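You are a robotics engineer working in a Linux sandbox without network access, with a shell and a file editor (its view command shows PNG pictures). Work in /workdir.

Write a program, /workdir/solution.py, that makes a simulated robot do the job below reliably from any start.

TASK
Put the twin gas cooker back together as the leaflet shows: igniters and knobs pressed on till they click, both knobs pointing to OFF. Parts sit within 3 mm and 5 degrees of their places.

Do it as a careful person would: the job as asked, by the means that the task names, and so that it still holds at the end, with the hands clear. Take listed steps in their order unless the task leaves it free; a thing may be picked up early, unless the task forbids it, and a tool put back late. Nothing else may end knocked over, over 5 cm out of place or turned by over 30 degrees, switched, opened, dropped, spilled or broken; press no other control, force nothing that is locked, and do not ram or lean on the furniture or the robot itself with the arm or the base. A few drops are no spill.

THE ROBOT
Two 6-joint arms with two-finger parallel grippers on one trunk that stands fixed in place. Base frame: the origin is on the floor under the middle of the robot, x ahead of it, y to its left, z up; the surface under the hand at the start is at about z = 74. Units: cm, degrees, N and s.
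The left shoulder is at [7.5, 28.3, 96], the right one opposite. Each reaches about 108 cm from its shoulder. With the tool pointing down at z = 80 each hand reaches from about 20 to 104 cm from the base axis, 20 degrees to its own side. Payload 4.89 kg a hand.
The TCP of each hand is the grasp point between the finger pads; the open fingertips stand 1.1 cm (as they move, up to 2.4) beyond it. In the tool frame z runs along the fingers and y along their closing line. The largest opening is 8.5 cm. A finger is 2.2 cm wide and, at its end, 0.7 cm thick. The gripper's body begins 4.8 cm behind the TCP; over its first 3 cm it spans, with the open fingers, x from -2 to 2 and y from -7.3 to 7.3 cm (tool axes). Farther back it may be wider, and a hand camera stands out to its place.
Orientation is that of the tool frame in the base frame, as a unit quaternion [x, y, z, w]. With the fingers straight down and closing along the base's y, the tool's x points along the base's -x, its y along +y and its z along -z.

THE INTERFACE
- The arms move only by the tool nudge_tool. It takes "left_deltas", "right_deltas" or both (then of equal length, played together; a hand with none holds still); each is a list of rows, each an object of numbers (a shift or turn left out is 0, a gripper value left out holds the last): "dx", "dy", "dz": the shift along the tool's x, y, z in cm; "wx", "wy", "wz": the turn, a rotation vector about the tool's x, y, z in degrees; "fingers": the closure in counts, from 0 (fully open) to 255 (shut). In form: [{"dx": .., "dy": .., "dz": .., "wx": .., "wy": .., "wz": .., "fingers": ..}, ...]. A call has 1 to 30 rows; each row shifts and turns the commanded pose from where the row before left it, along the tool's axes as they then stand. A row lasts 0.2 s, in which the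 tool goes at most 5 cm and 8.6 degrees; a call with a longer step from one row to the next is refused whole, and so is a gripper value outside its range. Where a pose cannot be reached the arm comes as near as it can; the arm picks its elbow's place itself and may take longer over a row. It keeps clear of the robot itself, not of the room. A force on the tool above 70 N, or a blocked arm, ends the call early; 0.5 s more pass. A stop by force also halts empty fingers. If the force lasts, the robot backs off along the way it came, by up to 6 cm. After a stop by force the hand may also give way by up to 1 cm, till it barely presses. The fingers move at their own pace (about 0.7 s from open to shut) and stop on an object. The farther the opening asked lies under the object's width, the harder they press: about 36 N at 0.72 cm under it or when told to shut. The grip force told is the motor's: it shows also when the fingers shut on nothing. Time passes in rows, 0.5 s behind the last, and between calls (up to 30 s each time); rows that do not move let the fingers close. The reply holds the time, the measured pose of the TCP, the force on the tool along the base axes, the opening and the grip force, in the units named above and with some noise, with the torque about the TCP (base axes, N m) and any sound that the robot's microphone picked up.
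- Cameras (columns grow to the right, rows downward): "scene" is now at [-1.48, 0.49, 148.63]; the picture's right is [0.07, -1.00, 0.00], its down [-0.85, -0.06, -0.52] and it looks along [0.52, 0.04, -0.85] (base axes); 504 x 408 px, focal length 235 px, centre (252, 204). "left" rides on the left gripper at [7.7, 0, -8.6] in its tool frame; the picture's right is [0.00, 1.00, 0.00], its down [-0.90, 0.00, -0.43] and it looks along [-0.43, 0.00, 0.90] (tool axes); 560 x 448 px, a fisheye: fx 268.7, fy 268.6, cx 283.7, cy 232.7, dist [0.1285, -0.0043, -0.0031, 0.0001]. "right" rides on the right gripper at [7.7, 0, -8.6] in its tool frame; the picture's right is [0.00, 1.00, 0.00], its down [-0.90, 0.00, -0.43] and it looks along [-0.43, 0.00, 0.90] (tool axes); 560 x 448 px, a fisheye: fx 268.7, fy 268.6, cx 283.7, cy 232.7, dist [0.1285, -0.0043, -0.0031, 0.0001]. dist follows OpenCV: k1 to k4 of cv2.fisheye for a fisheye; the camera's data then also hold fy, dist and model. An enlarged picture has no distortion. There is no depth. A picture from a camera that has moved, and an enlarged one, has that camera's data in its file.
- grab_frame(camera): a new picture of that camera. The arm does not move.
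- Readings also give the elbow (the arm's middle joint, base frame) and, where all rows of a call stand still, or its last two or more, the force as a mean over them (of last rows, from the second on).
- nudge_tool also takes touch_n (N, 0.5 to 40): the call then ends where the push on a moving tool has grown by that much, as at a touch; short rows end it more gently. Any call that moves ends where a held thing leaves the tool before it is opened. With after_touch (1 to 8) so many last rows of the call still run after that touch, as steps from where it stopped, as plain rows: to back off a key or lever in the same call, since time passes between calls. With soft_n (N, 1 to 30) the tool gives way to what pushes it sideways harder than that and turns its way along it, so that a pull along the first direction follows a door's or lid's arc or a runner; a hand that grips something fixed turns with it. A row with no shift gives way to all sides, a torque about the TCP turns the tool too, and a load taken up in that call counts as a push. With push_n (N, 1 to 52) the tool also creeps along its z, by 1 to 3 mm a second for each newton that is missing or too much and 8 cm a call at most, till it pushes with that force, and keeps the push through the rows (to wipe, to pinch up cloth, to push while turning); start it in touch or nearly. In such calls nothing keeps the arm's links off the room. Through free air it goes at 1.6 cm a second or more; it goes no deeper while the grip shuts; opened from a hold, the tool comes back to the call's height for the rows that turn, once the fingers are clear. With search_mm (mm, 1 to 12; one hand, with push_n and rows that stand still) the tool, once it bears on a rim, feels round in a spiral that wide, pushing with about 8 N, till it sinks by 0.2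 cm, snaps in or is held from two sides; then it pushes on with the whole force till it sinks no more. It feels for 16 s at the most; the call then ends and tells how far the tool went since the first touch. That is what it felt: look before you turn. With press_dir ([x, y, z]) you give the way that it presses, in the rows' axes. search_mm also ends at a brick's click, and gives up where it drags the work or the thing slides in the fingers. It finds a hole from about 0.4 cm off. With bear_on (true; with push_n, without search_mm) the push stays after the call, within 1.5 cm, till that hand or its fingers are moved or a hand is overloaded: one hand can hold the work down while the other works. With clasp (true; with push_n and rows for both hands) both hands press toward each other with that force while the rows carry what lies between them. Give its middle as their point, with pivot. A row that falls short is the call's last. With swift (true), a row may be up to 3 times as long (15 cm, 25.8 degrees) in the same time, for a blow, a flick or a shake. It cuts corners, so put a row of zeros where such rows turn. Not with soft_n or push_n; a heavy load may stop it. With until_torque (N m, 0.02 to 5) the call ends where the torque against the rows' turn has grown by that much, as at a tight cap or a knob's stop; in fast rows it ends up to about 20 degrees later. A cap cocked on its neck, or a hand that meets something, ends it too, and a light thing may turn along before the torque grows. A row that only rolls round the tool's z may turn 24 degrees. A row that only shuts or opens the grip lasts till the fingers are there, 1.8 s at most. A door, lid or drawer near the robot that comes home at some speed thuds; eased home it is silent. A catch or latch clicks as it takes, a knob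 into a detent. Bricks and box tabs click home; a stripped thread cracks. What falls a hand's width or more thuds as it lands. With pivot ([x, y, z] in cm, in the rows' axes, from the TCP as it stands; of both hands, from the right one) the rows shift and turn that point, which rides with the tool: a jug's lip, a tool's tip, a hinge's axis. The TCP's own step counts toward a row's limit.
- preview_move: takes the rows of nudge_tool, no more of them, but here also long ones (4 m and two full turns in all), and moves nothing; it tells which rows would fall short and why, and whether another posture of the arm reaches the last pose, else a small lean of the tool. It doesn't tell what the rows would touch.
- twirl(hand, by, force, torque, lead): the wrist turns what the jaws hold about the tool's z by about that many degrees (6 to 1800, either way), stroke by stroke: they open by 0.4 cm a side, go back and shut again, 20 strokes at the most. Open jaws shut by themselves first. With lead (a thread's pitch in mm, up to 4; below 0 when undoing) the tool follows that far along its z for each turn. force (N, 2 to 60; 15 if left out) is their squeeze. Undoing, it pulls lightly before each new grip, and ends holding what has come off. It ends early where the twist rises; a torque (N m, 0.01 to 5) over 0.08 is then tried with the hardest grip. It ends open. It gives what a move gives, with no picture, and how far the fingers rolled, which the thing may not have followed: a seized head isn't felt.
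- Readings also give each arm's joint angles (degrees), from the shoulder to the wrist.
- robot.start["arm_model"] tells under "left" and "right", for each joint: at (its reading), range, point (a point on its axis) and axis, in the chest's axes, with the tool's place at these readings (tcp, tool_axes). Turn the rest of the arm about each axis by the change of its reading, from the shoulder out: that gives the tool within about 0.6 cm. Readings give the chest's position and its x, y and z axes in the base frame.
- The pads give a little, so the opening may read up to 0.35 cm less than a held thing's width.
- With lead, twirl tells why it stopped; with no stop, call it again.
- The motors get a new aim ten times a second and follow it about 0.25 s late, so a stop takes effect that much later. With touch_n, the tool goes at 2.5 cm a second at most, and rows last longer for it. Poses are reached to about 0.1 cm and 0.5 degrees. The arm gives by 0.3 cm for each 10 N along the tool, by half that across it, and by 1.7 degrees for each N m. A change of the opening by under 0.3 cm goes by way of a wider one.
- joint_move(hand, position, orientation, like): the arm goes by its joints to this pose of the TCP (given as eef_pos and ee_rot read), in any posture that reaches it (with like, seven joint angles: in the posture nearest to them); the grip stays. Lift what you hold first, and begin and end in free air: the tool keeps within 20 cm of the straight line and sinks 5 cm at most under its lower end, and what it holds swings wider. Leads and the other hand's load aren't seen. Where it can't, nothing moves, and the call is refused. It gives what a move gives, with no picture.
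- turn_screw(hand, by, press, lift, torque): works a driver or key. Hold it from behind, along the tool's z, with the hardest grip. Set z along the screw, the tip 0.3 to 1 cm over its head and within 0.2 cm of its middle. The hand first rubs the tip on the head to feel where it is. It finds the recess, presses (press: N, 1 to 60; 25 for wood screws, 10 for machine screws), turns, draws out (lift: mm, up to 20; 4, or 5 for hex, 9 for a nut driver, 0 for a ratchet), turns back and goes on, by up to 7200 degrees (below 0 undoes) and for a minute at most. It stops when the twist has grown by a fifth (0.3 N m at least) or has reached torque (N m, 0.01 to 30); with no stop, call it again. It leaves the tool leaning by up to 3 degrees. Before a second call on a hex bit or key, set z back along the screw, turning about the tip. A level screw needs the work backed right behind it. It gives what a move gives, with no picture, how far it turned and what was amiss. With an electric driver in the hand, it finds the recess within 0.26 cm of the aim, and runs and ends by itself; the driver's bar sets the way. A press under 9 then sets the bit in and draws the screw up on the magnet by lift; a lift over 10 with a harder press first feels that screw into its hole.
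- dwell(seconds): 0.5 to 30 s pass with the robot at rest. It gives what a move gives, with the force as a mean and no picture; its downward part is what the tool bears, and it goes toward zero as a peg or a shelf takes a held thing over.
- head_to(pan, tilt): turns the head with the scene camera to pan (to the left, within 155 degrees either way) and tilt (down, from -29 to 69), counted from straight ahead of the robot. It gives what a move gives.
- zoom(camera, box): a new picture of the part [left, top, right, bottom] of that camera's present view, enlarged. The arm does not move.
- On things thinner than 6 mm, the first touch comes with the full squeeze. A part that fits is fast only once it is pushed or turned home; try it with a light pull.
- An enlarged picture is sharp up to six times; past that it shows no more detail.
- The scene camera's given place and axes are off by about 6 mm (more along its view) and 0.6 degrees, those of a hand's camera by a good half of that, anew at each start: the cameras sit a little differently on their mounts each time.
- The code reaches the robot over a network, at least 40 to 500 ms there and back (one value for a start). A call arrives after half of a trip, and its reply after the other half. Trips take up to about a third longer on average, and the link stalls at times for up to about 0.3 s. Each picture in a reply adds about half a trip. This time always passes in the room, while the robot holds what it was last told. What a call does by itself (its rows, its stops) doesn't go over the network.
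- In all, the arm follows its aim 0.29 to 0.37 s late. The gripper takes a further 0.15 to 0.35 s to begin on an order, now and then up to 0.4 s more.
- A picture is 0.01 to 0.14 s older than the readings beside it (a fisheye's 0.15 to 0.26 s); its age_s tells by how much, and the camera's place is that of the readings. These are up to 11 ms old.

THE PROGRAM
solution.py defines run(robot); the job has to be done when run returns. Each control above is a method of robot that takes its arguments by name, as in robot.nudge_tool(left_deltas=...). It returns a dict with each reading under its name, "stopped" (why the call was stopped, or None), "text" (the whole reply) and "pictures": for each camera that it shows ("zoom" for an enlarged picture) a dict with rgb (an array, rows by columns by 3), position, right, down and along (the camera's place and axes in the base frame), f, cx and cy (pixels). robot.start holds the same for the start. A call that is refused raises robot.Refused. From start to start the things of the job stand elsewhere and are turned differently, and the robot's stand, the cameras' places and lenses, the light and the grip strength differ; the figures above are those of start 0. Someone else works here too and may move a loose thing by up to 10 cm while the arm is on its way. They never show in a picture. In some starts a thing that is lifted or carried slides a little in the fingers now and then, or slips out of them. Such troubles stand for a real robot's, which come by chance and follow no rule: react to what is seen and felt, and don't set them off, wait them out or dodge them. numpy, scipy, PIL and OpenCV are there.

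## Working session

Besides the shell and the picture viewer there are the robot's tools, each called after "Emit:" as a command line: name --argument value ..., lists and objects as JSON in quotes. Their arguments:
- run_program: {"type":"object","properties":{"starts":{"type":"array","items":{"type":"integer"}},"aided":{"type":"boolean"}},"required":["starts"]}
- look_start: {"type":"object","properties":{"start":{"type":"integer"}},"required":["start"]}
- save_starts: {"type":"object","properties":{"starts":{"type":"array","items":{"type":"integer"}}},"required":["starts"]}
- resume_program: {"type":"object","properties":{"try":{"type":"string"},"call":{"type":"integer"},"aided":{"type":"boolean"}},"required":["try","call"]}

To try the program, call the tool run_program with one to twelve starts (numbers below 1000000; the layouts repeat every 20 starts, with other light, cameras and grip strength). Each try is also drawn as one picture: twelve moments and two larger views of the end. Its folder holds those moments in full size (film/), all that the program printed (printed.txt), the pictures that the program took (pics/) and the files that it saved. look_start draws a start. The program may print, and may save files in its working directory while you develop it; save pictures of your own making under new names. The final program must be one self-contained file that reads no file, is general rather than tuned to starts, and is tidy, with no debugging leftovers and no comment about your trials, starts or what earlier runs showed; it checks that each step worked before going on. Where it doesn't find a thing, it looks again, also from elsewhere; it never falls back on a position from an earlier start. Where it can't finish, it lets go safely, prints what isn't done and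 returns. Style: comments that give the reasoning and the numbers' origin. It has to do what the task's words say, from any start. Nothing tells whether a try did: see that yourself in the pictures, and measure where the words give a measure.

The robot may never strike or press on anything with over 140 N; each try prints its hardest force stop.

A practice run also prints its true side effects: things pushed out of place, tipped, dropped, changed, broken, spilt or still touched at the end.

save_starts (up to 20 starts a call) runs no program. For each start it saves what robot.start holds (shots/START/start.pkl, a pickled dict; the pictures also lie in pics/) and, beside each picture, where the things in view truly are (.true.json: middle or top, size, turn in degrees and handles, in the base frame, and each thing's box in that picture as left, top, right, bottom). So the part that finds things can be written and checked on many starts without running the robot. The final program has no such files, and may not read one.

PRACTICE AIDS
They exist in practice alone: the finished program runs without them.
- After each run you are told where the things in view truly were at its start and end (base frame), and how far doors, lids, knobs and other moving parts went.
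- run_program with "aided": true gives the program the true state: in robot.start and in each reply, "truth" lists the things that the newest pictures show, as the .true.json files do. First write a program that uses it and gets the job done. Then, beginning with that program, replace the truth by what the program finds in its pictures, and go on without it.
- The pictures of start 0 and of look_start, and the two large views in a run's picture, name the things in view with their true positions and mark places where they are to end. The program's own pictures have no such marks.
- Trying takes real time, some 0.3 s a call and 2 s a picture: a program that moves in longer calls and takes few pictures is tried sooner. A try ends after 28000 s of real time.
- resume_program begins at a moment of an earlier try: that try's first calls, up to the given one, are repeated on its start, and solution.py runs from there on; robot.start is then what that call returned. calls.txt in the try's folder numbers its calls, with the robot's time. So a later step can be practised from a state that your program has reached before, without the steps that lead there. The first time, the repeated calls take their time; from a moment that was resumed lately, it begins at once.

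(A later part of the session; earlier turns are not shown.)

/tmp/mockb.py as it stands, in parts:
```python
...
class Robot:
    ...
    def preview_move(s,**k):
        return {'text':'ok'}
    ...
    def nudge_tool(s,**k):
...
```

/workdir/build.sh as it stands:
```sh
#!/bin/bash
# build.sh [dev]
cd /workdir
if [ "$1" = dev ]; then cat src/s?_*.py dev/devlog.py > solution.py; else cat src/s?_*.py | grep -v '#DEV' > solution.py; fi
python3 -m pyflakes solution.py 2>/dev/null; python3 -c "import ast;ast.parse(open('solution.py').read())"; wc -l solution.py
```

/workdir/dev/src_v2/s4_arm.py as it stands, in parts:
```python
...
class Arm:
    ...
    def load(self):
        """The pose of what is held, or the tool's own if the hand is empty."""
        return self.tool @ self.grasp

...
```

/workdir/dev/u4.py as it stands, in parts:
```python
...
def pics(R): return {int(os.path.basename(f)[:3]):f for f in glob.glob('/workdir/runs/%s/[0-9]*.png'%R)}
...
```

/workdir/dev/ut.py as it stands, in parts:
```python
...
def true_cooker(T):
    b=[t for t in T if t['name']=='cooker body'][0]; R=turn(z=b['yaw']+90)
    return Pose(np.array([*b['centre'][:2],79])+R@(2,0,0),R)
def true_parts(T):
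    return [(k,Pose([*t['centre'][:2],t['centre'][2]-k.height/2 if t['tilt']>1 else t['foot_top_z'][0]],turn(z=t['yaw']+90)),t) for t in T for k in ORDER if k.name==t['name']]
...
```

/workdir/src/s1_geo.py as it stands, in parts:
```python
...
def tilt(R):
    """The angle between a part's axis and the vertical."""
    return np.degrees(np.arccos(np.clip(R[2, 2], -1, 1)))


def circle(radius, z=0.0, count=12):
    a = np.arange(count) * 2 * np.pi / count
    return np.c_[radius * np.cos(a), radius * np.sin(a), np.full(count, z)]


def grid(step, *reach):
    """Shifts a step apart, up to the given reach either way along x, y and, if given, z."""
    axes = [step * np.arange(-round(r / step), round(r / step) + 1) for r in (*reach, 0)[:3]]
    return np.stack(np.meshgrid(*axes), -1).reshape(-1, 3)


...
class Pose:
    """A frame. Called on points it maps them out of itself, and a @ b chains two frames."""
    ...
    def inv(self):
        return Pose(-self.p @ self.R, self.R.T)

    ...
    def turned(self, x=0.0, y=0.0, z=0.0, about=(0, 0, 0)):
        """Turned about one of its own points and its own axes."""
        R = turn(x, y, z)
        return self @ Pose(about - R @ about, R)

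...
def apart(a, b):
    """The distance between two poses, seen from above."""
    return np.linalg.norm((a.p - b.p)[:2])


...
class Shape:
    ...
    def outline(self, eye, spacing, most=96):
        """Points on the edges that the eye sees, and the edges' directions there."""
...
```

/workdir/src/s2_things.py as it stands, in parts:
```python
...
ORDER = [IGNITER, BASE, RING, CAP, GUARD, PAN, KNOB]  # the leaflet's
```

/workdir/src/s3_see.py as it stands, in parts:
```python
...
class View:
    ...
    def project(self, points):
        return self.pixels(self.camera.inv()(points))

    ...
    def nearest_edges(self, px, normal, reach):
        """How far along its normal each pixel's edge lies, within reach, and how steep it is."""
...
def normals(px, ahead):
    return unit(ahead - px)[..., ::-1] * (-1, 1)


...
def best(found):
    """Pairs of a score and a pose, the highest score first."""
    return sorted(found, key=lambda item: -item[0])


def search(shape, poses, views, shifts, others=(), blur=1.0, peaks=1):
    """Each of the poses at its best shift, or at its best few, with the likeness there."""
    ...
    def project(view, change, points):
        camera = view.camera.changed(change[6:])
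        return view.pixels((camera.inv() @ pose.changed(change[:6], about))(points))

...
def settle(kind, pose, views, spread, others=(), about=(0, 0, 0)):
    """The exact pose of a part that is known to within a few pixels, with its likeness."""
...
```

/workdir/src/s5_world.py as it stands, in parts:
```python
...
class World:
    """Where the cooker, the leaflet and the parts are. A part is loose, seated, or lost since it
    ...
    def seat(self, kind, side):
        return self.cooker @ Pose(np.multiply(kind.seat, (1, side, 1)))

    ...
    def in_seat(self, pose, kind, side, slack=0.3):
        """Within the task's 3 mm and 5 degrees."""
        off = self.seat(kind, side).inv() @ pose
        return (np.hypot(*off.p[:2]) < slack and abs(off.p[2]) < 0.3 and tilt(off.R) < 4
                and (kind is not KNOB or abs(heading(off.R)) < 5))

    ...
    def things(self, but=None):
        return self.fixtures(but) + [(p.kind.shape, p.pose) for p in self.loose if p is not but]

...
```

```bash
cd /workdir/runs; for s in 600 601 607 611; do echo "--- $s"; awk '/== crepe pan/{f=1} /== gas knob/{f=0} f' 022_start$s/log.txt | grep -E "^==|lift/move|^grasp|travel/move.*w 0\.[3-6]|lower/move|touch gap|pressed|^end|released|RETRY" | cut -c1-150 | head -30; done
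```

```text
--- 600
== crepe pan -1 right yaws -0 30 lean 46
    lift/move r t 513.0 [34.21, -39.03, 89.54] y-0 t39.4 F [0.1, -0.5, -4.8] T [0.14, 0.0, -0.01] w 0.56   
grasp crepe pan 0.92 change [ 0.04 -0.07  0.07] [-1.1  0.3  0.4] err [-0.02  0.   -0.02] tilt 44.3/45 z [73.8, 90.7]
    travel/move r t 520.5 [53.44, -1.89, 100.38] y29 t40.7 F [0.2, -0.6, -5.0] T [0.11, 0.09, 0.02] w 0.56   
    travel/move r t 521.8 [53.44, -1.9, 100.38] y29 t40.7 F [-0.5, 0.4, -4.7] T [0.15, 0.06, -0.02] w 0.56   
grasp crepe pan 0.94 change [-0.05 -0.03 -0.08] [-0.3  1.  -0.1] err [-0.11  0.06 -0.14] tilt 45.3/46 z [84.4, 101.6]
    lower/move r t 531.4 [50.37, 3.64, 88.59] y29 t2.3 F [0.3, -0.4, -4.1] T [0.26, 0.11, 0.01] w 0.56 {'touch_n': 10}  
    lower/move r t 534.0 [50.23, 3.75, 87.32] y30 t4.9 F [0.8, -0.1, -3.1] T [0.1, 0.1, 0.04] w 0.56 {'touch_n': 3} stopped in row 10 (right hand): th
touch gap -0.16
pressed gap -0.18 clicked False
released crepe pan 0.95 err [-0.03 -0.03  0.02] tilt 0.0/0 z [83.5, 86.0]
end crepe pan [-0.1   0.14  0.  ] 0.0 30.0 clicked False
== crepe pan 1 left yaws 15 -30 lean 62
    lift/move l t 563.9 [57.39, 50.39, 91.31] y15 t55.4 F [-0.3, 0.8, -3.5] T [0.02, 0.04, 0.02] w 0.49   
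grasp crepe pan 0.96 change [0.01 0.02 0.32] [-0.8 -0.1  0.1] err [-0.03 -0.08  0.1 ] tilt 60.6/60 z [73.0, 93.7]
    travel/move l t 573.8 [53.19, 16.13, 101.87] y-27 t56.3 F [-0.1, -0.5, -4.6] T [0.06, -0.03, 0.02] w 0.46   
    travel/move l t 576.0 [53.09, 13.21, 101.65] y-31 t56.5 F [-0.1, 0.9, -3.6] T [0.04, 0.04, 0.01] w 0.46   
grasp crepe pan 0.95 change [ 0.01 -0.08 -0.1 ] [-1.   0.4  0.2] err [-0.02  0.    0.  ] tilt 60.8/61 z [83.3, 104.1]
    lower/move l t 585.3 [57.76, 21.01, 90.11] y-30 t7.0 F [0.0, -0.1, -2.8] T [0.19, -0.1, -0.02] w 0.48 {'touch_n': 10}  
    lower/move l t 587.7 [58.16, 21.6, 87.5] y-30 t3.5 F [-0.2, 0.6, -3.4] T [0.1, -0.08, 0.0] w 0.48 {'touch_n': 10}  
    lower/move l t 589.4 [58.16, 21.62, 87.12] y-31 t4.1 F [-0.1, -0.5, -2.8] T [0.05, -0.09, -0.01] w 0.43 {'touch_n': 3} stopped in row 5 (left hand
touch gap -0.02
pressed gap -0.03 clicked False
released crepe pan 0.97 err [-0.   -0.04  0.02] tilt 0.0/0 z [83.5, 86.0]
end crepe pan [ 0.09 -0.17  0.  ] 0.0 -30.0 clicked False
--- 601
== crepe pan -1 right yaws -30 27 lean 26
    lift/move r t 514.1 [36.06, -41.25, 85.71] y-30 t20.2 F [-0.1, 0.0, -3.7] T [-0.2, 0.14, -0.01] w 0.37   
grasp crepe pan 0.95 change [-0.03  0.09 -0.05] [ 1.5  1.2 -0. ] err [-0.06 -0.02 -0.12] tilt 24.6/26 z [74.2, 86.1]
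    travel/move r t 523.2 [52.06, -7.03, 96.79] y20 t21.8 F [-0.1, 0.1, -3.9] T [-0.17, -0.05, -0.01] w 0.37   
    travel/move r t 525.7 [54.17, -2.12, 97.04] y28 t22.0 F [-0.3, 0.2, -3.5] T [-0.2, -0.05, -0.01] w 0.37   
grasp crepe pan 0.96 change [-0.   -0.16 -0.52] [-3.5 -0.5  0.2] err [-0.02 -0.06  0.1 ] tilt 29.9/30 z [84.1, 97.2]
    lower/move r t 533.3 [55.53, -4.74, 88.27] y27 t5.7 F [-1.0, 0.2, -4.4] T [-0.24, -0.08, 0.02] w 0.37 {'touch_n': 10}  
    lower/move r t 535.3 [55.57, -4.78, 87.61] y27 t6.7 F [0.6, -0.3, -3.5] T [-0.15, -0.12, 0.03] w 0.37 {'touch_n': 3} stopped in row 6 (right hand)
touch gap -0.07
pressed gap -0.02 clicked False
released crepe pan 0.98 err [ 0.04 -0.06  0.03] tilt 0.0/0 z [83.5, 86.0]
end crepe pan [-0.02  0.05  0.  ] 0.0 30.0 clicked False
== crepe pan 1 left yaws 30 -3 lean 27
    lift/move l t 563.3 [56.0, 57.07, 85.86] y30 t21.4 F [0.3, -1.0, -3.7] T [0.19, 0.12, 0.0] w 0.57   
grasp crepe pan 0.96 change [ 0.   -0.04  0.18] [-1.2 -0.3 -0. ] err [0.03 0.   0.02] tilt 26.3/26 z [74.4, 86.1]
    travel/move l t 572.4 [53.44, 25.11, 97.1] y-3 t22.2 F [-0.3, 0.1, -4.5] T [0.23, -0.02, -0.01] w 0.57   
    travel/move l t 574.1 [53.49, 25.1, 97.11] y-3 t22.5 F [-0.5, 0.2, -3.5] T [0.26, 0.01, 0.01] w 0.57   
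grasp crepe pan 0.91 change [-0.    0.01 -0.01] [-0.   0.2  0. ] err [ 0.01 -0.01 -0.04] tilt 27.3/28 z [85.3, 97.4]
    lower/move l t 581.8 [53.68, 27.89, 88.31] y-3 t1.3 F [-0.8, -0.5, -4.2] T [0.28, 0.0, 0.01] w 0.57 {'touch_n': 10}  
    lower/move l t 584.2 [53.7, 28.02, 87.14] y-3 t4.6 F [-0.2, 0.6, -2.6] T [0.25, 0.06, 0.0] w 0.57 {'touch_n': 3} stopped in row 8 (left hand): the
touch gap -0.07
pressed gap -0.07 clicked False
released crepe pan 0.96 err [0.04 0.05 0.03] tilt 0.0/0 z [83.5, 86.0]
end crepe pan [ 0.06 -0.01  0.  ] 0.0 0.0 clicked False
--- 607
== crepe pan -1 left yaws -60 -30 lean 42
    lift/move l t 534.7 [35.86, -34.53, 88.68] y-60 t42.4 F [1.0, 0.3, -4.0] T [-0.07, 0.1, 0.04] w 0.4   
grasp crepe pan 0.94 change [ 0.01 -0.11 -0.17] [-2.1 -0.  -0. ] err [-0.03  0.04  0.14] tilt 50.1/50 z [71.5, 90.0]
    travel/move l t 543.5 [49.65, -1.34, 98.31] y-29 t39.3 F [-5.1, -8.3, 12.1] T [-0.5, 0.09, -0.13] w 0.4   
    travel/move l t 545.2 [49.92, -0.73, 98.68] y-29 t39.7 F [-10.8, -16.7, 27.6] T [-0.83, 0.24, -0.16] w 0.4   
grasp crepe pan 0.97 change [ 0.04 -0.12 -0.95] [-4.6  0.3 -0.5] err [-0.    0.01 -0.14] tilt 51.9/52 z [80.9, 100.0]
    lower/move l t 548.6 [49.75, -0.97, 98.5] y-29 t39.4 F [-2.0, -2.6, 0.4] T [-0.11, 0.11, 0.03] w 0.4 {'touch_n': 10} stopped in row 3 (left hand):
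    lower/move l t 550.8 [48.61, -1.22, 98.09] y-29 t31.2 F [-0.8, -1.5, -2.0] T [-0.14, 0.03, 0.01] w 0.44 {'touch_n': 10} stopped in row 7 (left han
    lower/move l t 553.6 [47.55, -3.01, 96.66] y-29 t19.0 F [-1.3, -0.7, -2.7] T [-0.14, 0.06, 0.02] w 0.44 {'touch_n': 10} stopped in row 10 (left ha
RETRY crepe pan err [0.34 0.61 0.67] tilt 31.2/39 z [81.2, 97.1]
    lift/move l t 556.3 [48.65, -0.92, 100.72] y-29 t30.4 F [0.1, 0.0, -4.3] T [-0.09, 0.03, -0.06] w 0.51   
grasp crepe pan 0.53 change [ 0.57 -0.   -0.73] [-2.4 -5.4 -2.3] err [0.83 0.48 0.24] tilt 45.4/54 z [82.4, 101.9]
    travel/move l t 559.7 [48.93, -0.91, 100.89] y-28 t28.4 F [-0.4, -0.3, -3.2] T [-0.14, 0.04, -0.01] w 0.51   
grasp crepe pan 0.72 change [-0.74 -0.22 -1.05] [-4.8  3.4  3.7] err [-0.14  0.05 -0.5 ] tilt 47.4/52 z [83.3, 101.7]
    lower/move l t 569.4 [45.39, -6.78, 89.08] y-30 t19.0 F [0.4, -0.1, -2.6] T [-0.1, 0.05, 0.02] w 0.51 {'touch_n': 10}  
    lower/move l t 570.9 [45.33, -6.81, 88.85] y-30 t19.3 F [-0.1, 0.4, -3.0] T [-0.14, 0.04, -0.05] w 0.51 {'touch_n': 3} stopped in row 4 (left hand
touch gap 0.14
pressed gap -0.04 clicked False
released crepe pan 0.90 err [ 0.41  0.1  -0.44] tilt 0.0/3 z [83.3, 87.1]
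== crepe pan -1 left yaws -30 -30 lean 42
== crepe pan 1 left yaws 15 -15 lean 42
    lift/move l t 679.9 [56.25, 54.36, 88.93] y15 t36.5 F [0.4, 0.2, -3.9] T [0.12, 0.04, -0.02] w 0.57   
grasp crepe pan 0.96 change [ 0.05 -0.08  0.14] [-1.6 -0.8  0.2] err [-0.01  0.03 -0.01] tilt 41.0/42 z [75.3, 88.5]
    travel/move l t 689.1 [49.89, 22.66, 99.7] y-13 t38.0 F [-0.5, 0.2, -3.8] T [0.17, -0.05, 0.02] w 0.57   
    travel/move l t 691.2 [49.94, 20.68, 99.72] y-15 t37.8 F [0.3, 0.6, -3.7] T [0.15, -0.05, -0.01] w 0.57   
grasp crepe pan 0.95 change [-0.04 -0.02 -0.11] [ 0.3  0.6 -0.1] err [ 0.02  0.05 -0.11] tilt 42.6/43 z [85.8, 99.3]
    lower/move l t 700.4 [51.39, 26.37, 87.75] y-15 t4.3 F [-0.7, -0.1, -2.3] T [0.22, -0.15, -0.07] w 0.57 {'touch_n': 10}  
    lower/move l t 702.1 [51.36, 26.41, 87.2] y-15 t5.0 F [-0.3, 0.3, -3.3] T [0.27, -0.06, 0.02] w 0.57 {'touch_n': 3} stopped in row 5 (left hand): 
touch gap -0.14
pressed gap -0.14 clicked False
--- 611
== crepe pan -1 right yaws -30 31 lean 53
    lift/move r t 798.0 [46.45, -41.82, 86.6] y-30 t35.0 F [0.0, 0.1, -0.3] T [-0.02, 0.02, 0.02] w 0.02  stopped in row 18 (right hand): the held thi
== crepe pan -1 right yaws -30 31 lean 53
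    lift/move r t 873.9 [47.47, -39.38, 90.38] y-30 t47.1 F [-0.2, 0.2, -4.6] T [-0.09, -0.01, 0.02] w 0.35   
grasp crepe pan 0.93 change [ 0.01 -0.02  0.09] [-0.1 -0.1 -0.1] err [0.02 0.04 0.06] tilt 52.9/53 z [74.5, 90.8]
== crepe pan -1 right yaws -0 31 lean 53
    lift/move r t 955.1 [52.34, -28.27, 90.4] y0 t46.7 F [-0.4, 0.4, -4.0] T [-0.1, -0.02, 0.0] w 0.56   
grasp crepe pan 0.94 change [ 0.06 -0.04  0.26] [ 0.1 -0.8 -0.3] err [-0.08  0.1   0.17] tilt 52.5/52 z [75.2, 90.2]
    travel/move r t 963.8 [64.76, -1.76, 101.02] y31 t47.1 F [-0.3, 0.1, -4.5] T [-0.07, -0.06, 0.0] w 0.56   
grasp crepe pan 0.94 change [-0.02  0.11 -0.18] [ 1.2  1.  -0.1] err [ 0.05 -0.02 -0.01] tilt 51.7/52 z [85.9, 100.7]
    lower/move r t 972.5 [68.67, -8.42, 88.52] y31 t0.9 F [-1.1, 0.1, -3.1] T [-0.22, -0.12, -0.03] w 0.56 {'touch_n': 10}  
    lower/move r t 973.4 [68.67, -8.42, 88.53] y31 t0.9 F [0.0, 0.3, -4.2] T [-0.25, -0.12, -0.02] w 0.56 {'touch_n': 10}  
    lower/move r t 975.7 [68.86, -8.68, 87.2] y31 t4.5 F [0.5, 0.3, -2.1] T [-0.06, -0.03, 0.0] w 0.56 {'touch_n': 3} stopped in row 9 (right hand): t
touch gap -0.14
pressed gap -0.15 clicked False
released crepe pan 0.98 err [-0.04 -0.04  0.04] tilt 0.0/0 z [83.5, 86.0]
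end crepe pan [ 0.08 -0.04  0.  ] 0.0 30.0 clicked False
== crepe pan 1 left yaws -0 -29 lean 53
    lift/move l t 1003.6 [75.44, 49.02, 90.43] y0 t47.6 F [0.2, -0.1, -4.2] T [0.07, 0.02, 0.0] w 0.35   
grasp crepe pan 0.96 change [-0.01 -0.09 -0.06] [-1.2  0.5  0. ] err [ 0.01  0.05 -0.07] tilt 52.2/53 z [74.4, 91.0]
    travel/move l t 1012.6 [64.22, 20.07, 101.25] y-25 t48.7 F [-0.3, -0.3, -4.4] T [0.09, -0.03, -0.02] w 0.35   
    travel/move l t 1014.9 [64.11, 15.82, 101.37] y-29 t48.6 F [0.4, -0.5, -4.0] T [0.14, -0.04, 0.0] w 0.35   
grasp crepe pan 0.94 change [0.   0.1  0.23] [ 1.1 -1.  -0.2] err [-0.04 -0.02  0.13] tilt 54.2/54 z [85.2, 102.0]
    lower/move l t 1023.9 [67.95, 22.88, 88.67] y-29 t0.7 F [0.5, -0.5, -2.7] T [-0.05, -0.05, 0.03] w 0.35 {'touch_n': 10}  
    lower/move l t 1024.9 [67.95, 22.88, 88.68] y-29 t0.6 F [-0.1, -0.6, -2.3] T [0.04, -0.05, 0.07] w 0.35 {'touch_n': 10}  
    lower/move l t 1027.0 [68.08, 23.0, 87.68] y-29 t4.0 F [0.7, 0.1, -1.9] T [0.02, -0.08, -0.01] w 0.35 {'touch_n': 3} stopped in row 8 (left hand):
touch gap 0.41
pressed gap 0.44 clicked False
RETRY crepe pan err [0.07 0.11 0.48] tilt 1.1/0 z [83.5, 86.0]
    lift/move l t 1033.9 [64.22, 16.06, 99.96] y-29 t47.8 F [0.1, 0.4, -5.7] T [0.12, 0.0, -0.01] w 0.35   
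```

View /workdir/runs/022_start607/film.png

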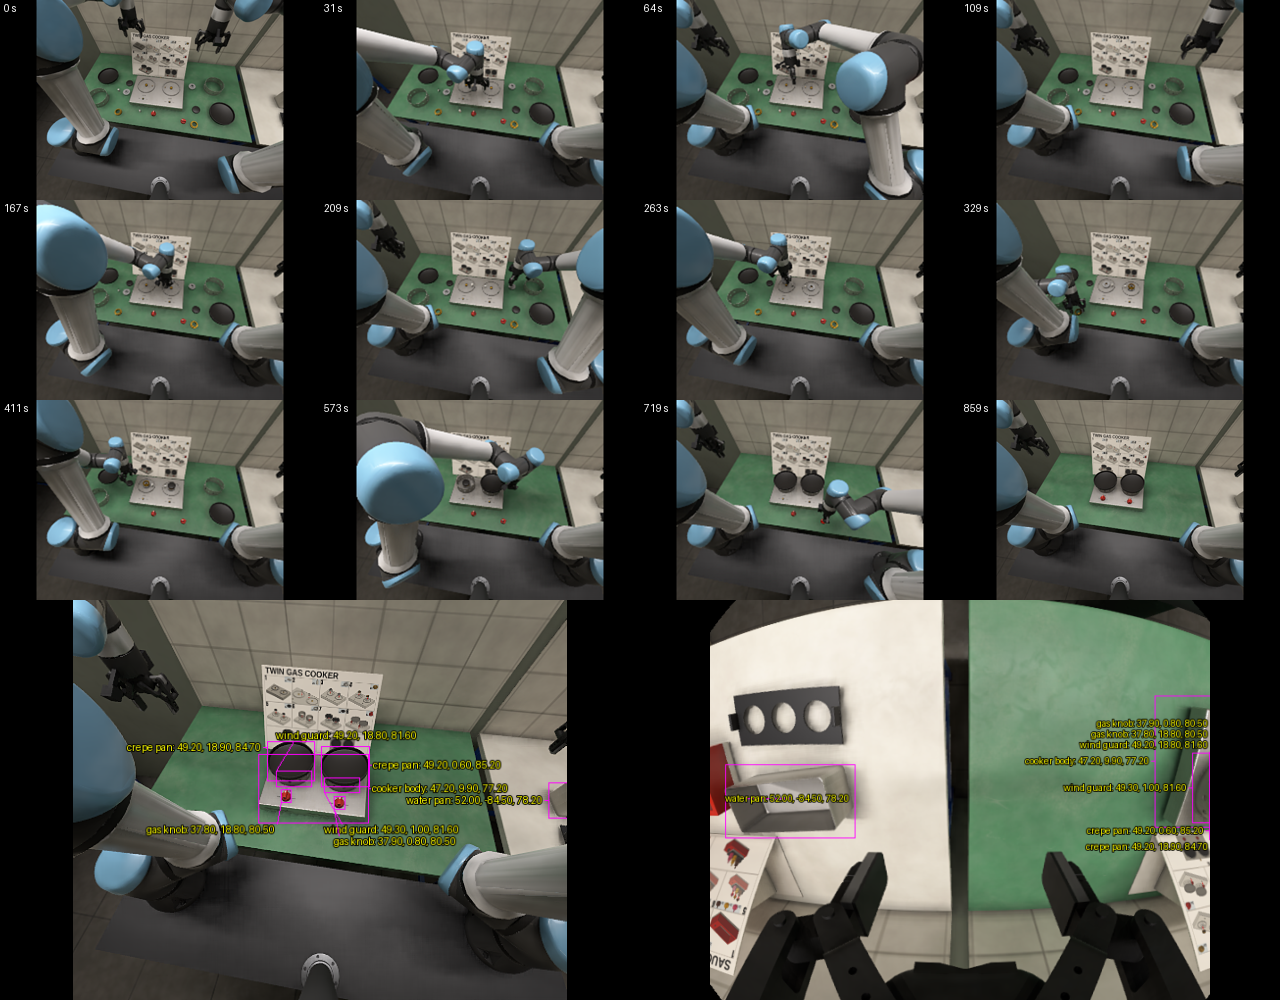

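```bash
cd /workdir; grep -n -E "52[0-9]\.|53[0-9]\.|54[0-9]\." runs/022_start607/calls.txt | cut -c1-200; cp solution.py dev/keep.py; cat > solution.py <<'EOF'
def run(robot):
    print(robot.start['text'])
    r = robot.nudge_tool(left_deltas=[{'dz': 0.0}] * 5)
    print(r['text'])
    r = robot.nudge_tool(left_deltas=[{'dz': -1.0}] * 3 + [{'dz': 0.0}] * 3)
    print(r['text'])
    print(robot.start.get('arm_model'))
EOF
```

```text
287:287 521.3 s nudge_tool
288:288 521.5 s grab_frame
289:289 523.4 s nudge_tool
290:290 525.6 s nudge_tool
291:291 527.1 s nudge_tool
292:292 528.8 s nudge_tool
293:293 529.0 s grab_frame
294:294 534.7 s nudge_tool
295:295 534.9 s grab_frame
296:296 543.5 s nudge_tool
297:297 545.2 s nudge_tool
298:298 545.4 s grab_frame
299:299 546.5 s grab_frame
300:300 548.6 s nudge_tool
```

Emit:
resume_program --try "022_start607" --call 294 --aided true

```text
start 607: the program ran to its end; ended at 539 s after 2 calls; force stops 0; side effects: gg pan1 is still touched; picture: runs/023_start607/film.png
truly, at the start (base frame, cm): cooker body middle [47.2, 9.9, 77.2], turned -90.0 degrees; burner base middle [43.8, 33.1, 75.2], turned 4.0 degrees; flame ring middle [27.6, 34.3, 74.8], turned -24.0 degrees; burner cap middle [52.8, 33.6, 74.6], turned 103.0 degrees; wind guard middle [35.5, 50.9, 76.6], turned -68.0 degrees; crepe pan middle [56.7, 52.1, 75.2], turned 12.0 degrees; burner base middle [56.0, -14.5, 75.2], turned -63.0 degrees; flame ring middle [26.3, -16.5, 74.8], turned 157.0 degrees; burner cap middle [37.3, -17.8, 74.6], turned -74.0 degrees; wind guard middle [57.6, -29.9, 76.6], turned 25.0 degrees; crepe pan middle [36.5, -34.2, 75.2], turned 174.0 degrees; spark igniter middle [44.7, 39.5, 75.5], turned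 -24.0 degrees; gas knob middle [30.0, 10.5, 75.3], turned -96.0 degrees; spark igniter middle [30.4, 19.8, 75.5], turned 135.0 degrees; gas knob middle [27.6, -9.6, 75.3], turned -5.0 degrees; leaflet middle [72.0, 12.7, 87.3], turned -90.0 degrees
truly, at the end (base frame, cm): cooker body middle [47.2, 9.9, 77.2], turned -90.0 degrees; burner base middle [49.1, 18.8, 80.2], turned -116.0 degrees; flame ring middle [49.1, 18.8, 81.6], turned -70.0 degrees; burner cap middle [49.1, 18.9, 82.5], turned -1.0 degrees; wind guard middle [49.1, 18.8, 81.6], turned -145.0 degrees; crepe pan middle [56.7, 52.1, 75.2], turned 12.0 degrees; burner base middle [49.2, 0.9, 80.2], turned -78.0 degrees; flame ring middle [49.3, 0.8, 81.6], turned -172.0 degrees; burner cap middle [49.3, 0.8, 82.5], turned -59.0 degrees; wind guard middle [49.1, 0.8, 81.6], turned 70.0 degrees; crepe pan middle [40.0, -31.8, 82.9], turned 164.0 degrees; spark igniter middle [49.2, 14.6, 80.6], turned -85.0 degrees; gas knob middle [30.0, 10.5, 75.3], turned -96.0 degrees; spark igniter middle [49.2, 5.2, 80.6], turned 106.0 degrees; gas knob middle [27.6, -9.6, 75.3], turned -5.0 degrees; water pan middle [52.0, -84.5, 78.2], turned -87.0 degrees
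3.6, -13.7, 0.0, 114.3, 100.3, 90.1, -33.8]
right_elbow: [-2.05, -35.69, 137.19]
left joints allow a turn about the tool's z of: [150.0, -190.0]
chest position: [0.01, 0.01, 95.99]
chest axes: [[1.0, 0.0, 0.0], [0.0, 1.0, 0.0], [0.0, 0.0, 1.0]]
head pan, tilt: [8.7, 59.6]
time_s: 538.6
left_eef_pos: [37.68, -33.53, 90.9]
left_ee_rot: [0.466, 0.808, -0.312, -0.182]
left_contact_force: [-1.0, 0.0, -5.3]
left_mean force: [0.36, 0.12, -4.07]
left_torque: [-0.09, 0.08, -0.02]
left_width: 0.33
left_gripper_force: 31.2
left_joint angles: [46.3, 51.4, 0.0, 55.8, 94.8, 49.2, -18.2]
left_elbow: [28.31, 17.74, 122.62]
right_eef_pos: [45.33, -52.09, 105.84]
right_ee_rot: [-0.002, 1.0, 0.001, -0.002]
right_contact_force: [0.3, 0.0, 0.4]
right_mean force: [-0.04, 0.09, -0.1]
right_torque: [0.0, 0.03, 0.01]
right_width: 1.18
right_gripper_force: 0.1
right_joint angles: [-33.6, -13.7, 0.0, 114.3, 100.3, 90.1, -33.8]
right_elbow: [-2.05, -35.69, 137.19]
left joints allow a turn about the tool's z of: [150.0, -190.0]
chest position: [0.01, 0.01, 95.99]
chest axes: [[1.0, 0.0, -0.0001], [0.0, 1.0, 0.0], [0.0001, 0.0, 1.0]]
head pan, tilt: [8.7, 59.6]
{'left': {'at': [0.84, 15.97, 0.0, 84.54, 100.52, 90.0, 0.84], 'range': [[-170.0, 170.0], [-95.0, 112.0], [0.0, 0.0], [2.0, 164.0], [-66.0, 273.0], [-170.0, 170.0], [-175.0, 175.0]], 'point': [[6.0, 42.0, 0.0], [5.8, 28.2, 0.0], [5.8, 28.2, 0.0], [17.68, 41.13, 40.86], [56.22, 40.57, 33.7], [56.04, 27.87, 33.7], [66.03, 27.72, 23.7]], 'axis': [[0.0, 0.0, -1.0], [0.0146, 0.9999, 0.0], [0.0, 0.0, 0.0], [0.0146, 0.9999, 0.0], [-0.0146, -0.9999, 0.0], [0.9999, -0.0146, 0.0], [0.0, 0.0001, 1.0]], 'slides': [False, False, False, False, False, False, False], 'tcp': [66.03, 27.72, 9.5], 'tool_axes': [[-1.0, 0.0, 0.0], [0.0, 1.0, -0.0001], [0.0, -0.0001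, -1.0]]}, 'right': {'at': [15.27, 6.19, 0.0, 91.63, 97.82, 89.99, 15.27], 'range': [[-170.0, 170.0], [-95.0, 112.0], [0.0, 0.0], [2.0, 164.0], [-66.0, 273.0], [-170.0, 170.0], [-175.0, 175.0]], 'point': [[6.0, -42.0, 0.0], [2.37, -28.69, 0.0], [2.37, -28.69, 0.0], [10.24, -40.12, 42.25], [47.7, -29.89, 36.92], [44.36, -17.64, 36.92], [54.0, -15.01, 26.92]], 'axis': [[0.0, 0.0, 1.0], [-0.2633, 0.9647, 0.0], [0.0, 0.0, 0.0], [-0.2633, 0.9647, 0.0], [0.2633, -0.9647, 0.0], [-0.9647, -0.2633, -0.0001], [0.0, 0.0001, -1.0]], 'slides': [False, False, False, False, False, False, False], 'tcp': [54.0, -15.0, 12.71], 'tool_axes': [[-1.0, 0.0001, 0.0], [0.0001, 1.0, 0.0001], [0.0, 0.0001, -1.0]]}}
```

```bash
cd /workdir; ./build.sh; grep -v -E "^(right_|chest|head)" runs/023_start607/printed.txt | cut -c1-400 | head -50
```

```text
1648 solution.py
time_s: 534.7
left_eef_pos: [35.84, -34.54, 88.7]
left_ee_rot: [0.466, 0.807, -0.312, -0.183]
left_contact_force: [0.0, 0.0, -4.0]
left_mean force: [-0.26, 0.0, -3.76]
left_torque: [-0.05, 0.06, 0.01]
left_width: 0.33
left_gripper_force: 30.9
left_joint angles: [47.8, 52.3, 0.0, 57.7, 98.9, 48.9, -16.4]
left_elbow: [28.12, 16.6, 121.96]
left joints allow a turn about the tool's z of: [150.0, -190.0]
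time_s: 536.5
left_eef_pos: [35.84, -34.54, 88.7]
left_ee_rot: [0.466, 0.808, -0.312, -0.182]
left_contact_force: [-0.9, -1.2, -3.3]
left_mean force: [0.2, -0.01, -3.8]
left_torque: [-0.09, 0.08, 0.01]
left_width: 0.33
left_gripper_force: 31.3
left_joint angles: [47.8, 52.3, 0.0, 57.7, 98.9, 48.9, -16.4]
left_elbow: [28.12, 16.6, 121.96]
left joints allow a turn about the tool's z of: [150.0, -190.0]
time_s: 538.6
left_eef_pos: [37.68, -33.53, 90.9]
left_ee_rot: [0.466, 0.808, -0.312, -0.182]
left_contact_force: [-1.0, 0.0, -5.3]
left_mean force: [0.36, 0.12, -4.07]
left_torque: [-0.09, 0.08, -0.02]
left_width: 0.33
left_gripper_force: 31.2
left_joint angles: [46.3, 51.4, 0.0, 55.8, 94.8, 49.2, -18.2]
left_elbow: [28.31, 17.74, 122.62]
left joints allow a turn about the tool's z of: [150.0, -190.0]
{'left': {'at': [0.84, 15.97, 0.0, 84.54, 100.52, 90.0, 0.84], 'range': [[-170.0, 170.0], [-95.0, 112.0], [0.0, 0.0], [2.0, 164.0], [-66.0, 273.0], [-170.0, 170.0], [-175.0, 175.0]], 'point': [[6.0, 42.0, 0.0], [5.8, 28.2, 0.0], [5.8, 28.2, 0.0], [17.68, 41.13, 40.86], [56.22, 40.57, 33.7], [56.04, 27.87, 33.7], [66.03, 27.72, 23.7]], 'axis': [[0.0, 0.0, -1.0], [0.0146, 0.9999, 0.0], [0.0, 0.0, 0.
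```

```bash
cd /workdir; cat > solution.py <<'EOF'
def show(tag, r):
    print(tag, r['left_eef_pos'], r['left_ee_rot'], r['left_joint angles'], r['left_contact_force'], r['stopped'],
          [l for l in r['text'].split('\n') if not l.startswith(('left_', 'right_', 'chest', 'head', 'time_s', 'left joints'))])
def run(robot):
    show('start', robot.start)
    rest = [{'dz': 0.0}] * 3
    print(robot.preview_move(left_deltas=[{'dz': 0.4}])['text'][:400])
    show('down .4', robot.nudge_tool(left_deltas=[{'dz': 0.2}] * 2 + rest))
    show('up 3', robot.nudge_tool(left_deltas=[{'dz': -1.0}] * 3 + rest))
    for w in (5.5, -5.5, -5.5, 5.5):
        print(robot.preview_move(left_deltas=[{'wx': w}])['text'][:400])
        show('wx %s' % w, robot.nudge_tool(left_deltas=[{'wx': w / 2}] * 2 + rest))
EOF
```

```text
(no output)
```

Emit:
resume_program --try "022_start607" --call 290 --aided true

```text
start 607: the program ran to its end; ended at 538 s after 11 calls; force stops 0; side effects: none; picture: runs/024_start607/film.png
truly, at the start (base frame, cm): cooker body middle [47.2, 9.9, 77.2], turned -90.0 degrees; burner base middle [43.8, 33.1, 75.2], turned 4.0 degrees; flame ring middle [27.6, 34.3, 74.8], turned -24.0 degrees; burner cap middle [52.8, 33.6, 74.6], turned 103.0 degrees; wind guard middle [35.5, 50.9, 76.6], turned -68.0 degrees; crepe pan middle [56.7, 52.1, 75.2], turned 12.0 degrees; burner base middle [56.0, -14.5, 75.2], turned -63.0 degrees; flame ring middle [26.3, -16.5, 74.8], turned 157.0 degrees; burner cap middle [37.3, -17.8, 74.6], turned -74.0 degrees; wind guard middle [57.6, -29.9, 76.6], turned 25.0 degrees; crepe pan middle [36.5, -34.2, 75.2], turned 174.0 degrees; spark igniter middle [44.7, 39.5, 75.5], turned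 -24.0 degrees; gas knob middle [30.0, 10.5, 75.3], turned -96.0 degrees; spark igniter middle [30.4, 19.8, 75.5], turned 135.0 degrees; gas knob middle [27.6, -9.6, 75.3], turned -5.0 degrees; leaflet middle [72.0, 12.7, 87.3], turned -90.0 degrees
truly, at the end (base frame, cm): cooker body middle [47.2, 9.9, 77.2], turned -90.0 degrees; burner base middle [49.1, 18.8, 80.2], turned -116.0 degrees; flame ring middle [49.1, 18.8, 81.6], turned -70.0 degrees; burner cap middle [49.1, 18.9, 82.5], turned -1.0 degrees; wind guard middle [49.1, 18.8, 81.6], turned -145.0 degrees; crepe pan middle [56.7, 52.1, 75.2], turned 12.0 degrees; burner base middle [49.2, 0.9, 80.2], turned -78.0 degrees; flame ring middle [49.3, 0.8, 81.6], turned -172.0 degrees; burner cap middle [49.3, 0.8, 82.5], turned -59.0 degrees; wind guard middle [49.1, 0.8, 81.6], turned 70.0 degrees; crepe pan middle [36.5, -34.2, 75.2], turned 174.0 degrees; spark igniter middle [49.2, 14.6, 80.6], turned -85.0 degrees; gas knob middle [30.0, 10.5, 75.3], turned -96.0 degrees; spark igniter middle [49.2, 5.2, 80.6], turned 106.0 degrees; gas knob middle [27.6, -9.6, 75.3], turned -5.0 degrees; water pan middle [52.0, -84.5, 78.2], turned -87.0 degrees
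start [29.79, -38.11, 78.23] [0.499, 0.866, 0.0, -0.002] [64.2, 59.2, 0.0, 53.9, 112.8, 89.8, 4.3] [0.0, 0.0, -0.1] None []
left hand would fall short: row 1 (row 1: the arm would meet the other arm; short by 0.4 cm and 0.0 degrees; no clear posture reaches the last pose from here; it does with the tool turned by [-8.0, 13.0, 0.0] degrees about the base axes)
down .4 [29.79, -38.11, 78.23] [0.499, 0.866, 0.0, -0.002] [64.2, 59.2, 0.0, 53.9, 112.8, 89.8, 4.3] [0.4, 0.6, -0.5] None []
up 3 [29.7, -38.13, 81.16] [0.499, 0.866, 0.0, -0.002] [64.2, 57.3, 0.0, 52.9, 110.0, 89.8, 4.4] [-0.3, -0.1, 0.8] None []
every row is in reach
wx 5.5 [29.76, -38.07, 81.26] [0.499, 0.865, -0.04, -0.025] [62.7, 56.5, 0.0, 54.6, 111.2, 84.6, 2.8] [-0.4, -0.8, 0.2] None []
every row is in reach
wx -5.5 [29.73, -38.12, 81.23] [0.499, 0.866, 0.002, 0.001] [64.3, 57.2, 0.0, 53.1, 110.3, 90.2, 4.4] [-1.0, 0.3, -0.1] None []
left hand would fall short: row 1 (row 1: the arm would meet the other arm; short by 0.0 cm and 3.0 degrees; no clear posture reaches the last pose from here; it does with the tool turned by [-8.0, 13.0, 0.0] degrees about the base axes)
wx -5.5 [29.73, -38.15, 81.25] [0.5, 0.866, 0.021, 0.012] [65.1, 57.6, 0.0, 52.2, 109.6, 92.7, 5.1] [0.3, -0.2, -0.3] None []
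every row is in reach
wx 5.5 [29.69, -38.13, 81.29] [0.499, 0.866, -0.021, -0.013] [63.5, 56.8, 0.0, 53.9, 110.8, 87.2, 3.6] [-0.6, -0.6, 0.1] None []
```

```bash
cd /workdir; ./build.sh; cat runs/024_start607/printed.txt | cut -c1-420
```

```text
1648 solution.py
start [29.79, -38.11, 78.23] [0.499, 0.866, 0.0, -0.002] [64.2, 59.2, 0.0, 53.9, 112.8, 89.8, 4.3] [0.0, 0.0, -0.1] None []
left hand would fall short: row 1 (row 1: the arm would meet the other arm; short by 0.4 cm and 0.0 degrees; no clear posture reaches the last pose from here; it does with the tool turned by [-8.0, 13.0, 0.0] degrees about the base axes)
down .4 [29.79, -38.11, 78.23] [0.499, 0.866, 0.0, -0.002] [64.2, 59.2, 0.0, 53.9, 112.8, 89.8, 4.3] [0.4, 0.6, -0.5] None []
up 3 [29.7, -38.13, 81.16] [0.499, 0.866, 0.0, -0.002] [64.2, 57.3, 0.0, 52.9, 110.0, 89.8, 4.4] [-0.3, -0.1, 0.8] None []
every row is in reach
wx 5.5 [29.76, -38.07, 81.26] [0.499, 0.865, -0.04, -0.025] [62.7, 56.5, 0.0, 54.6, 111.2, 84.6, 2.8] [-0.4, -0.8, 0.2] None []
every row is in reach
wx -5.5 [29.73, -38.12, 81.23] [0.499, 0.866, 0.002, 0.001] [64.3, 57.2, 0.0, 53.1, 110.3, 90.2, 4.4] [-1.0, 0.3, -0.1] None []
left hand would fall short: row 1 (row 1: the arm would meet the other arm; short by 0.0 cm and 3.0 degrees; no clear posture reaches the last pose from here; it does with the tool turned by [-8.0, 13.0, 0.0] degrees about the base axes)
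wx -5.5 [29.73, -38.15, 81.25] [0.5, 0.866, 0.021, 0.012] [65.1, 57.6, 0.0, 52.2, 109.6, 92.7, 5.1] [0.3, -0.2, -0.3] None []
every row is in reach
wx 5.5 [29.69, -38.13, 81.29] [0.499, 0.866, -0.021, -0.013] [63.5, 56.8, 0.0, 53.9, 110.8, 87.2, 3.6] [-0.6, -0.6, 0.1] None []
```

```bash
cd /workdir/dev; cat u2.py; cat u3.py; cat u4.py; cat t34.py | head -40
```

```text
import json,glob,os,sys,time,pickle
from PIL import Image
for _f in ('s1_geo','s2_things','s3_see'): exec(compile(open('/workdir/src/'+_f+'.py').read(),_f,'exec'))
cal=pickle.load(open('/workdir/dev/cal3.pkl','rb'))
def load(name,hand=None,mounts=None,width=8.5):
    name=name[:-4] if name.endswith('.png') else name
    p=json.load(open(name+'.json')); p['rgb']=np.array(Image.open(name+'.png').convert('RGB'))
    hand=p.get('hand',hand)
    if hand=='scene':
        v=View(p,Pose(p['position'],np.array([p['right'],p['down'],p['along']]).T))
    else:
        tool=Pose(p[hand+'_pos'],Rotation.from_quat(p[hand+'_rot']).as_matrix())
        v=View(p,(tool@LENS).changed(np.array(p['mount']) if 'mount' in p else np.array(mounts[hand]) if mounts else np.zeros(6)),tool,p.get('width',width))
    v.truth=p.get('truth'); v.raw=p; v.hand=hand; v.name=name
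    return v
def true_cooker(T):
    b=[t for t in T if t['name']=='cooker body'][0]; R=turn(z=b['yaw']+90)
    return Pose(np.array([*b['centre'][:2],79])+R@(2,0,0),R)
def true_parts(T):
    return [(k,Pose([*t['centre'][:2],t['centre'][2]-k.height/2 if t['tilt']>1 else t['foot_top_z'][0]],turn(z=t['yaw']+90)),t) for t in T for k in ORDER if k.name==t['name']]
def draw(v,items,up=1,others=()):
    im=cv2.resize((255*(v.rgb/255)**.7).astype(np.uint8),None,fx=up,fy=up,interpolation=cv2.INTER_CUBIC)
    for shape,pose in items:
        P,T,_=v.outline(shape,pose,others)
        for q in v.project(pose(P)): cv2.circle(im,tuple(int(round(c*16)) for c in (q+0.5)*up-0.5),14,(255,0,255),-1,shift=4)
    return im
def crop(im,c,h):
    im=cv2.copyMakeBorder(im,h,h,h,h,cv2.BORDER_CONSTANT); x,y=np.clip(np.round(c).astype(int),0,np.array(im.shape[1::-1])-2*h); return im[y:y+2*h,x:x+2*h]
def sheet(ims,cols,out='/workdir/pics/m1.png',size=None):
    if size: ims=[cv2.resize(i,(size,int(size*i.shape[0]/i.shape[1])),interpolation=cv2.INTER_AREA) for i in ims]
    h=max(i.shape[0] for i in ims); w=max(i.shape[1] for i in ims); rows=-(-len(ims)//cols)
    W=np.zeros((rows*h,cols*w,3),np.uint8)
    for k,i in enumerate(ims): W[k//cols*h:k//cols*h+i.shape[0],k%cols*w:k%cols*w+i.shape[1]]=i
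    Image.fromarray(W).save(out)
np.set_printoptions(precision=2,suppress=True,linewidth=200)
from u2 import *
def dev(*a):
    if a[0].startswith('flip'): print(a[0],end=' ')
exec(compile(open('/workdir/src/s5_world.py').read(),'s5','exec'))
def world_of(views,skip):
    T={(t['name'],*t['centre']):t for v in views for t in v.truth or []}.values()
    ck=true_cooker(T); w=World(ck,ck@Pose((20,0,-5))); w.views=views; lost=[]
    for k,p,t in true_parts(T):
        if skip(k,p,t): lost.append((k,p,t))
        else: w.loose.append(Part(k,p))
    return w,lost
from u3 import *
import re
def pics(R): return {int(os.path.basename(f)[:3]):f for f in glob.glob('/workdir/runs/%s/[0-9]*.png'%R)}
def make_world(R,upto,kind=None):
    """world from the truth at picture `upto`; the part of `kind` that is most out of place is lost"""
    P=pics(R); T={}
    ks=[k for k in sorted(P) if k<=upto and 'look_round' in P[k]]
    first=[load(P[k]) for k in ks[:4]]
    last=[k for k in ks if k-1 not in ks][-1]
    now=[load(P[k]) for k in range(last,last+4)]
    T={(t['name'],*t['centre']):t for v in now for t in v.truth or []}.values()
    T0=[t for v in first for t in v.truth]
    ck=true_cooker(T); lf=[t for t in T0 if t['name']=='leaflet'][0]; Rl=turn(z=lf['yaw']+90)
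    w=World(ck,Pose(np.array([*lf['centre'][:2],74])-Rl@(9.7,0,0),Rl)); w.views=first; w.measure_table(); w.first_views=first; w.views=now; lost=[]
    for k,p,t in true_parts(T):
        seat=[s for s in (1,-1) if w.in_seat(p,k,s) or (k is KNOB and apart(p,w.seat(k,s))<.3)]
        moved=min(np.linalg.norm(np.subtract(t['centre'],u['centre'])) for u in T0 if u['name']==t['name'])
        if seat and t['tilt']<3: w.seated.append((k,seat[0]))
        elif k is kind and moved>.5: lost.append((k,p,t))
        else: w.loose.append(Part(k,p))
    return w,lost
def inspections(R):
    out=[]; cur=[]
    for l in open('/workdir/runs/%s/log.txt'%R):
        if l.startswith('sighted'): cur=[]; mid=np.array(re.search(r'\[(.*?)\]',l).group(1).split(),float)
        elif l.strip().startswith('pic '): cur.append(int(l.split()[1][:3]))
        elif l.startswith('inspected'):
            kind=[k for k in ORDER if k.name in l][0]
            if cur: out.append((kind,mid,list(cur),l.strip()))
    return out
def terr(kind,pose,T):
    ts=[t for t in T if t['name']==kind.name]
    if not ts: return 'none'
    c=pose(kind.middle); t=min(ts,key=lambda t:np.linalg.norm(t['centre']-c))
    return 'err %s tilt %.0f/%d'%((c-t['centre']).round(2),tilt(pose.R),t['tilt'])
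from u4 import *
for R in sys.argv[1:]:
    P=pics(R); seen=[]
    for kind,mid,ks,l in inspections(R):
        if any(k is kind and np.linalg.norm(m-mid)<1.5 for k,m in seen): continue
        seen.append((kind,mid))
        w,lost=make_world(R,ks[0],kind); vs=[load(P[k]) for k in ks]; T=[t for v in vs for t in v.truth or []]
        zs=[v for v in vs if v.dist is None]; ps=[v for v in vs if v.dist is not None]
        if not zs: continue
        # anything of that kind right there counts as lost
        w.loose=[p for p in w.loose if not (p.kind is kind and apart(p.pose,Pose(mid))<2)]
        w.seated=[s for s in w.seated if not (s[0] is kind and apart(w.seat(*s),Pose(mid))<2)]
        print(R[-3:],ks[0],kind.name,mid,end=' ')
        for views in (zs,) if not kind.wall else (ps,):
            t=time.time(); s,p=w.identify(kind,mid,views)
            print('| %.2f %s %.0fs'%(s,terr(kind,p,T),time.time()-t),end=' ')
        print(flush=True)
```

```bash
cd /workdir/dev; cat > t40.py <<'EOF'
from u4 import *
def sharp(shape,pose,views,others,s=.6):
    out=[]
    for view in views:
        points,along,_=view.outline(shape,pose,others)
        px=view.project(pose(points)); n=normals(px,view.project(pose(points+.01*along)))
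        gap,steep=view.nearest_edges(px,n,2*view.zoom)
        out.append(np.exp(-(gap/view.zoom/s)**2)*steep**2/(steep**2+(0.12/view.zoom)**2))
    return np.concatenate(out).mean()
def both(w,kind,pose,views,reach,others):
    rough = search(kind.shape, [pose], views, grid(0.1, reach, reach), others, peaks=4)
    a = best(settle(kind, pose, views, (0.3, 0.3, 0, 0, 0), others) for _, pose in rough)[0]
    pose=a[1]
    cocked = [pose.turned(*angle * way[:2], about=kind.radius * way[[1, 0, 2]] * (1, -1, 0)) for way in circle(1, count=8) for angle in (3, 6, 10)]
    pose = search(kind.shape, [pose, *cocked], views, grid(0.1, 0.4, 0.4), others, 1.5)[0][1]
    return a, settle(kind, pose, views, (0.3, 0.3, 0.2, 3, 3), others)
kind={k.name.split()[1]:k for k in ORDER}[sys.argv[1]]
for R in sys.argv[2:]:
    P=pics(R)
    for k in sorted(P):
        if 'release' not in P[k]: continue
        prev=[P[j] for j in range(k-1,0,-1) if not P[j].endswith('_.png')][0]
        if not prev.endswith('_'+sys.argv[1]+'.png'): continue
        v=load(P[k]); T=v.truth
        if not T or not [t for t in T if t['name']=='cooker body']: continue
        ck=true_cooker(T); w=World(ck,ck@Pose((20,0,-5)))
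        ts=[(p,t) for kk,p,t in true_parts(T) if kk is kind]
        if not ts: continue
        p,t=min(ts,key=lambda a:apart(a[0],v.tool)); side=min((1,-1),key=lambda s:apart(w.seat(kind,s),p))
        if apart(w.seat(kind,side),p)>2: continue
        w.seated=[(kk,s) for kk,pp,tt in true_parts(T) for s in (1,-1) if w.in_seat(pp,kk,s) and (kk,s)!=(kind,side)]
        a,b=both(w,kind,w.seat(kind,side),[v],.8,w.things()); S=w.seat(kind,side).inv()
        print(R[-3:],k,'true tilt %d z %.1f'%(t['tilt'],t['centre'][2]),'| level %.2f %.2f'%(a[0],sharp(kind.shape,a[1],[v],w.things())),(S@a[1]).p,'| free %.2f %.2f'%(b[0],sharp(kind.shape,b[1],[v],w.things())),(S@b[1]).p,'%.1f'%tilt(b[1].R),flush=True)
EOF
python3 t40.py pan $(cd ../runs; ls -d 022_* 021_* 020_*)
```

```text
503 94 true tilt 0 z 84.7 | level 0.99 0.61 [-0.13  0.12  0.  ] | free 0.98 0.77 [-0.12  0.12  0.05] 0.2
503 103 true tilt 0 z 84.7 | level 0.96 0.76 [-0.05 -0.1   0.  ] | free 0.96 0.80 [-0.05 -0.11  0.01] 0.2Traceback (most recent call last):
  File "/workdir/dev/t40.py", line 22, in <module>
    prev=[P[j] for j in range(k-1,0,-1) if not P[j].endswith('_.png')][0]
         ~~~~~~~~~~~~~~~~~~~~~~~~~~~~~~~~~~~~~~~~~~~~~~~~~~~~~~~~~~~~~^^^
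IndexError: list index out of range
```

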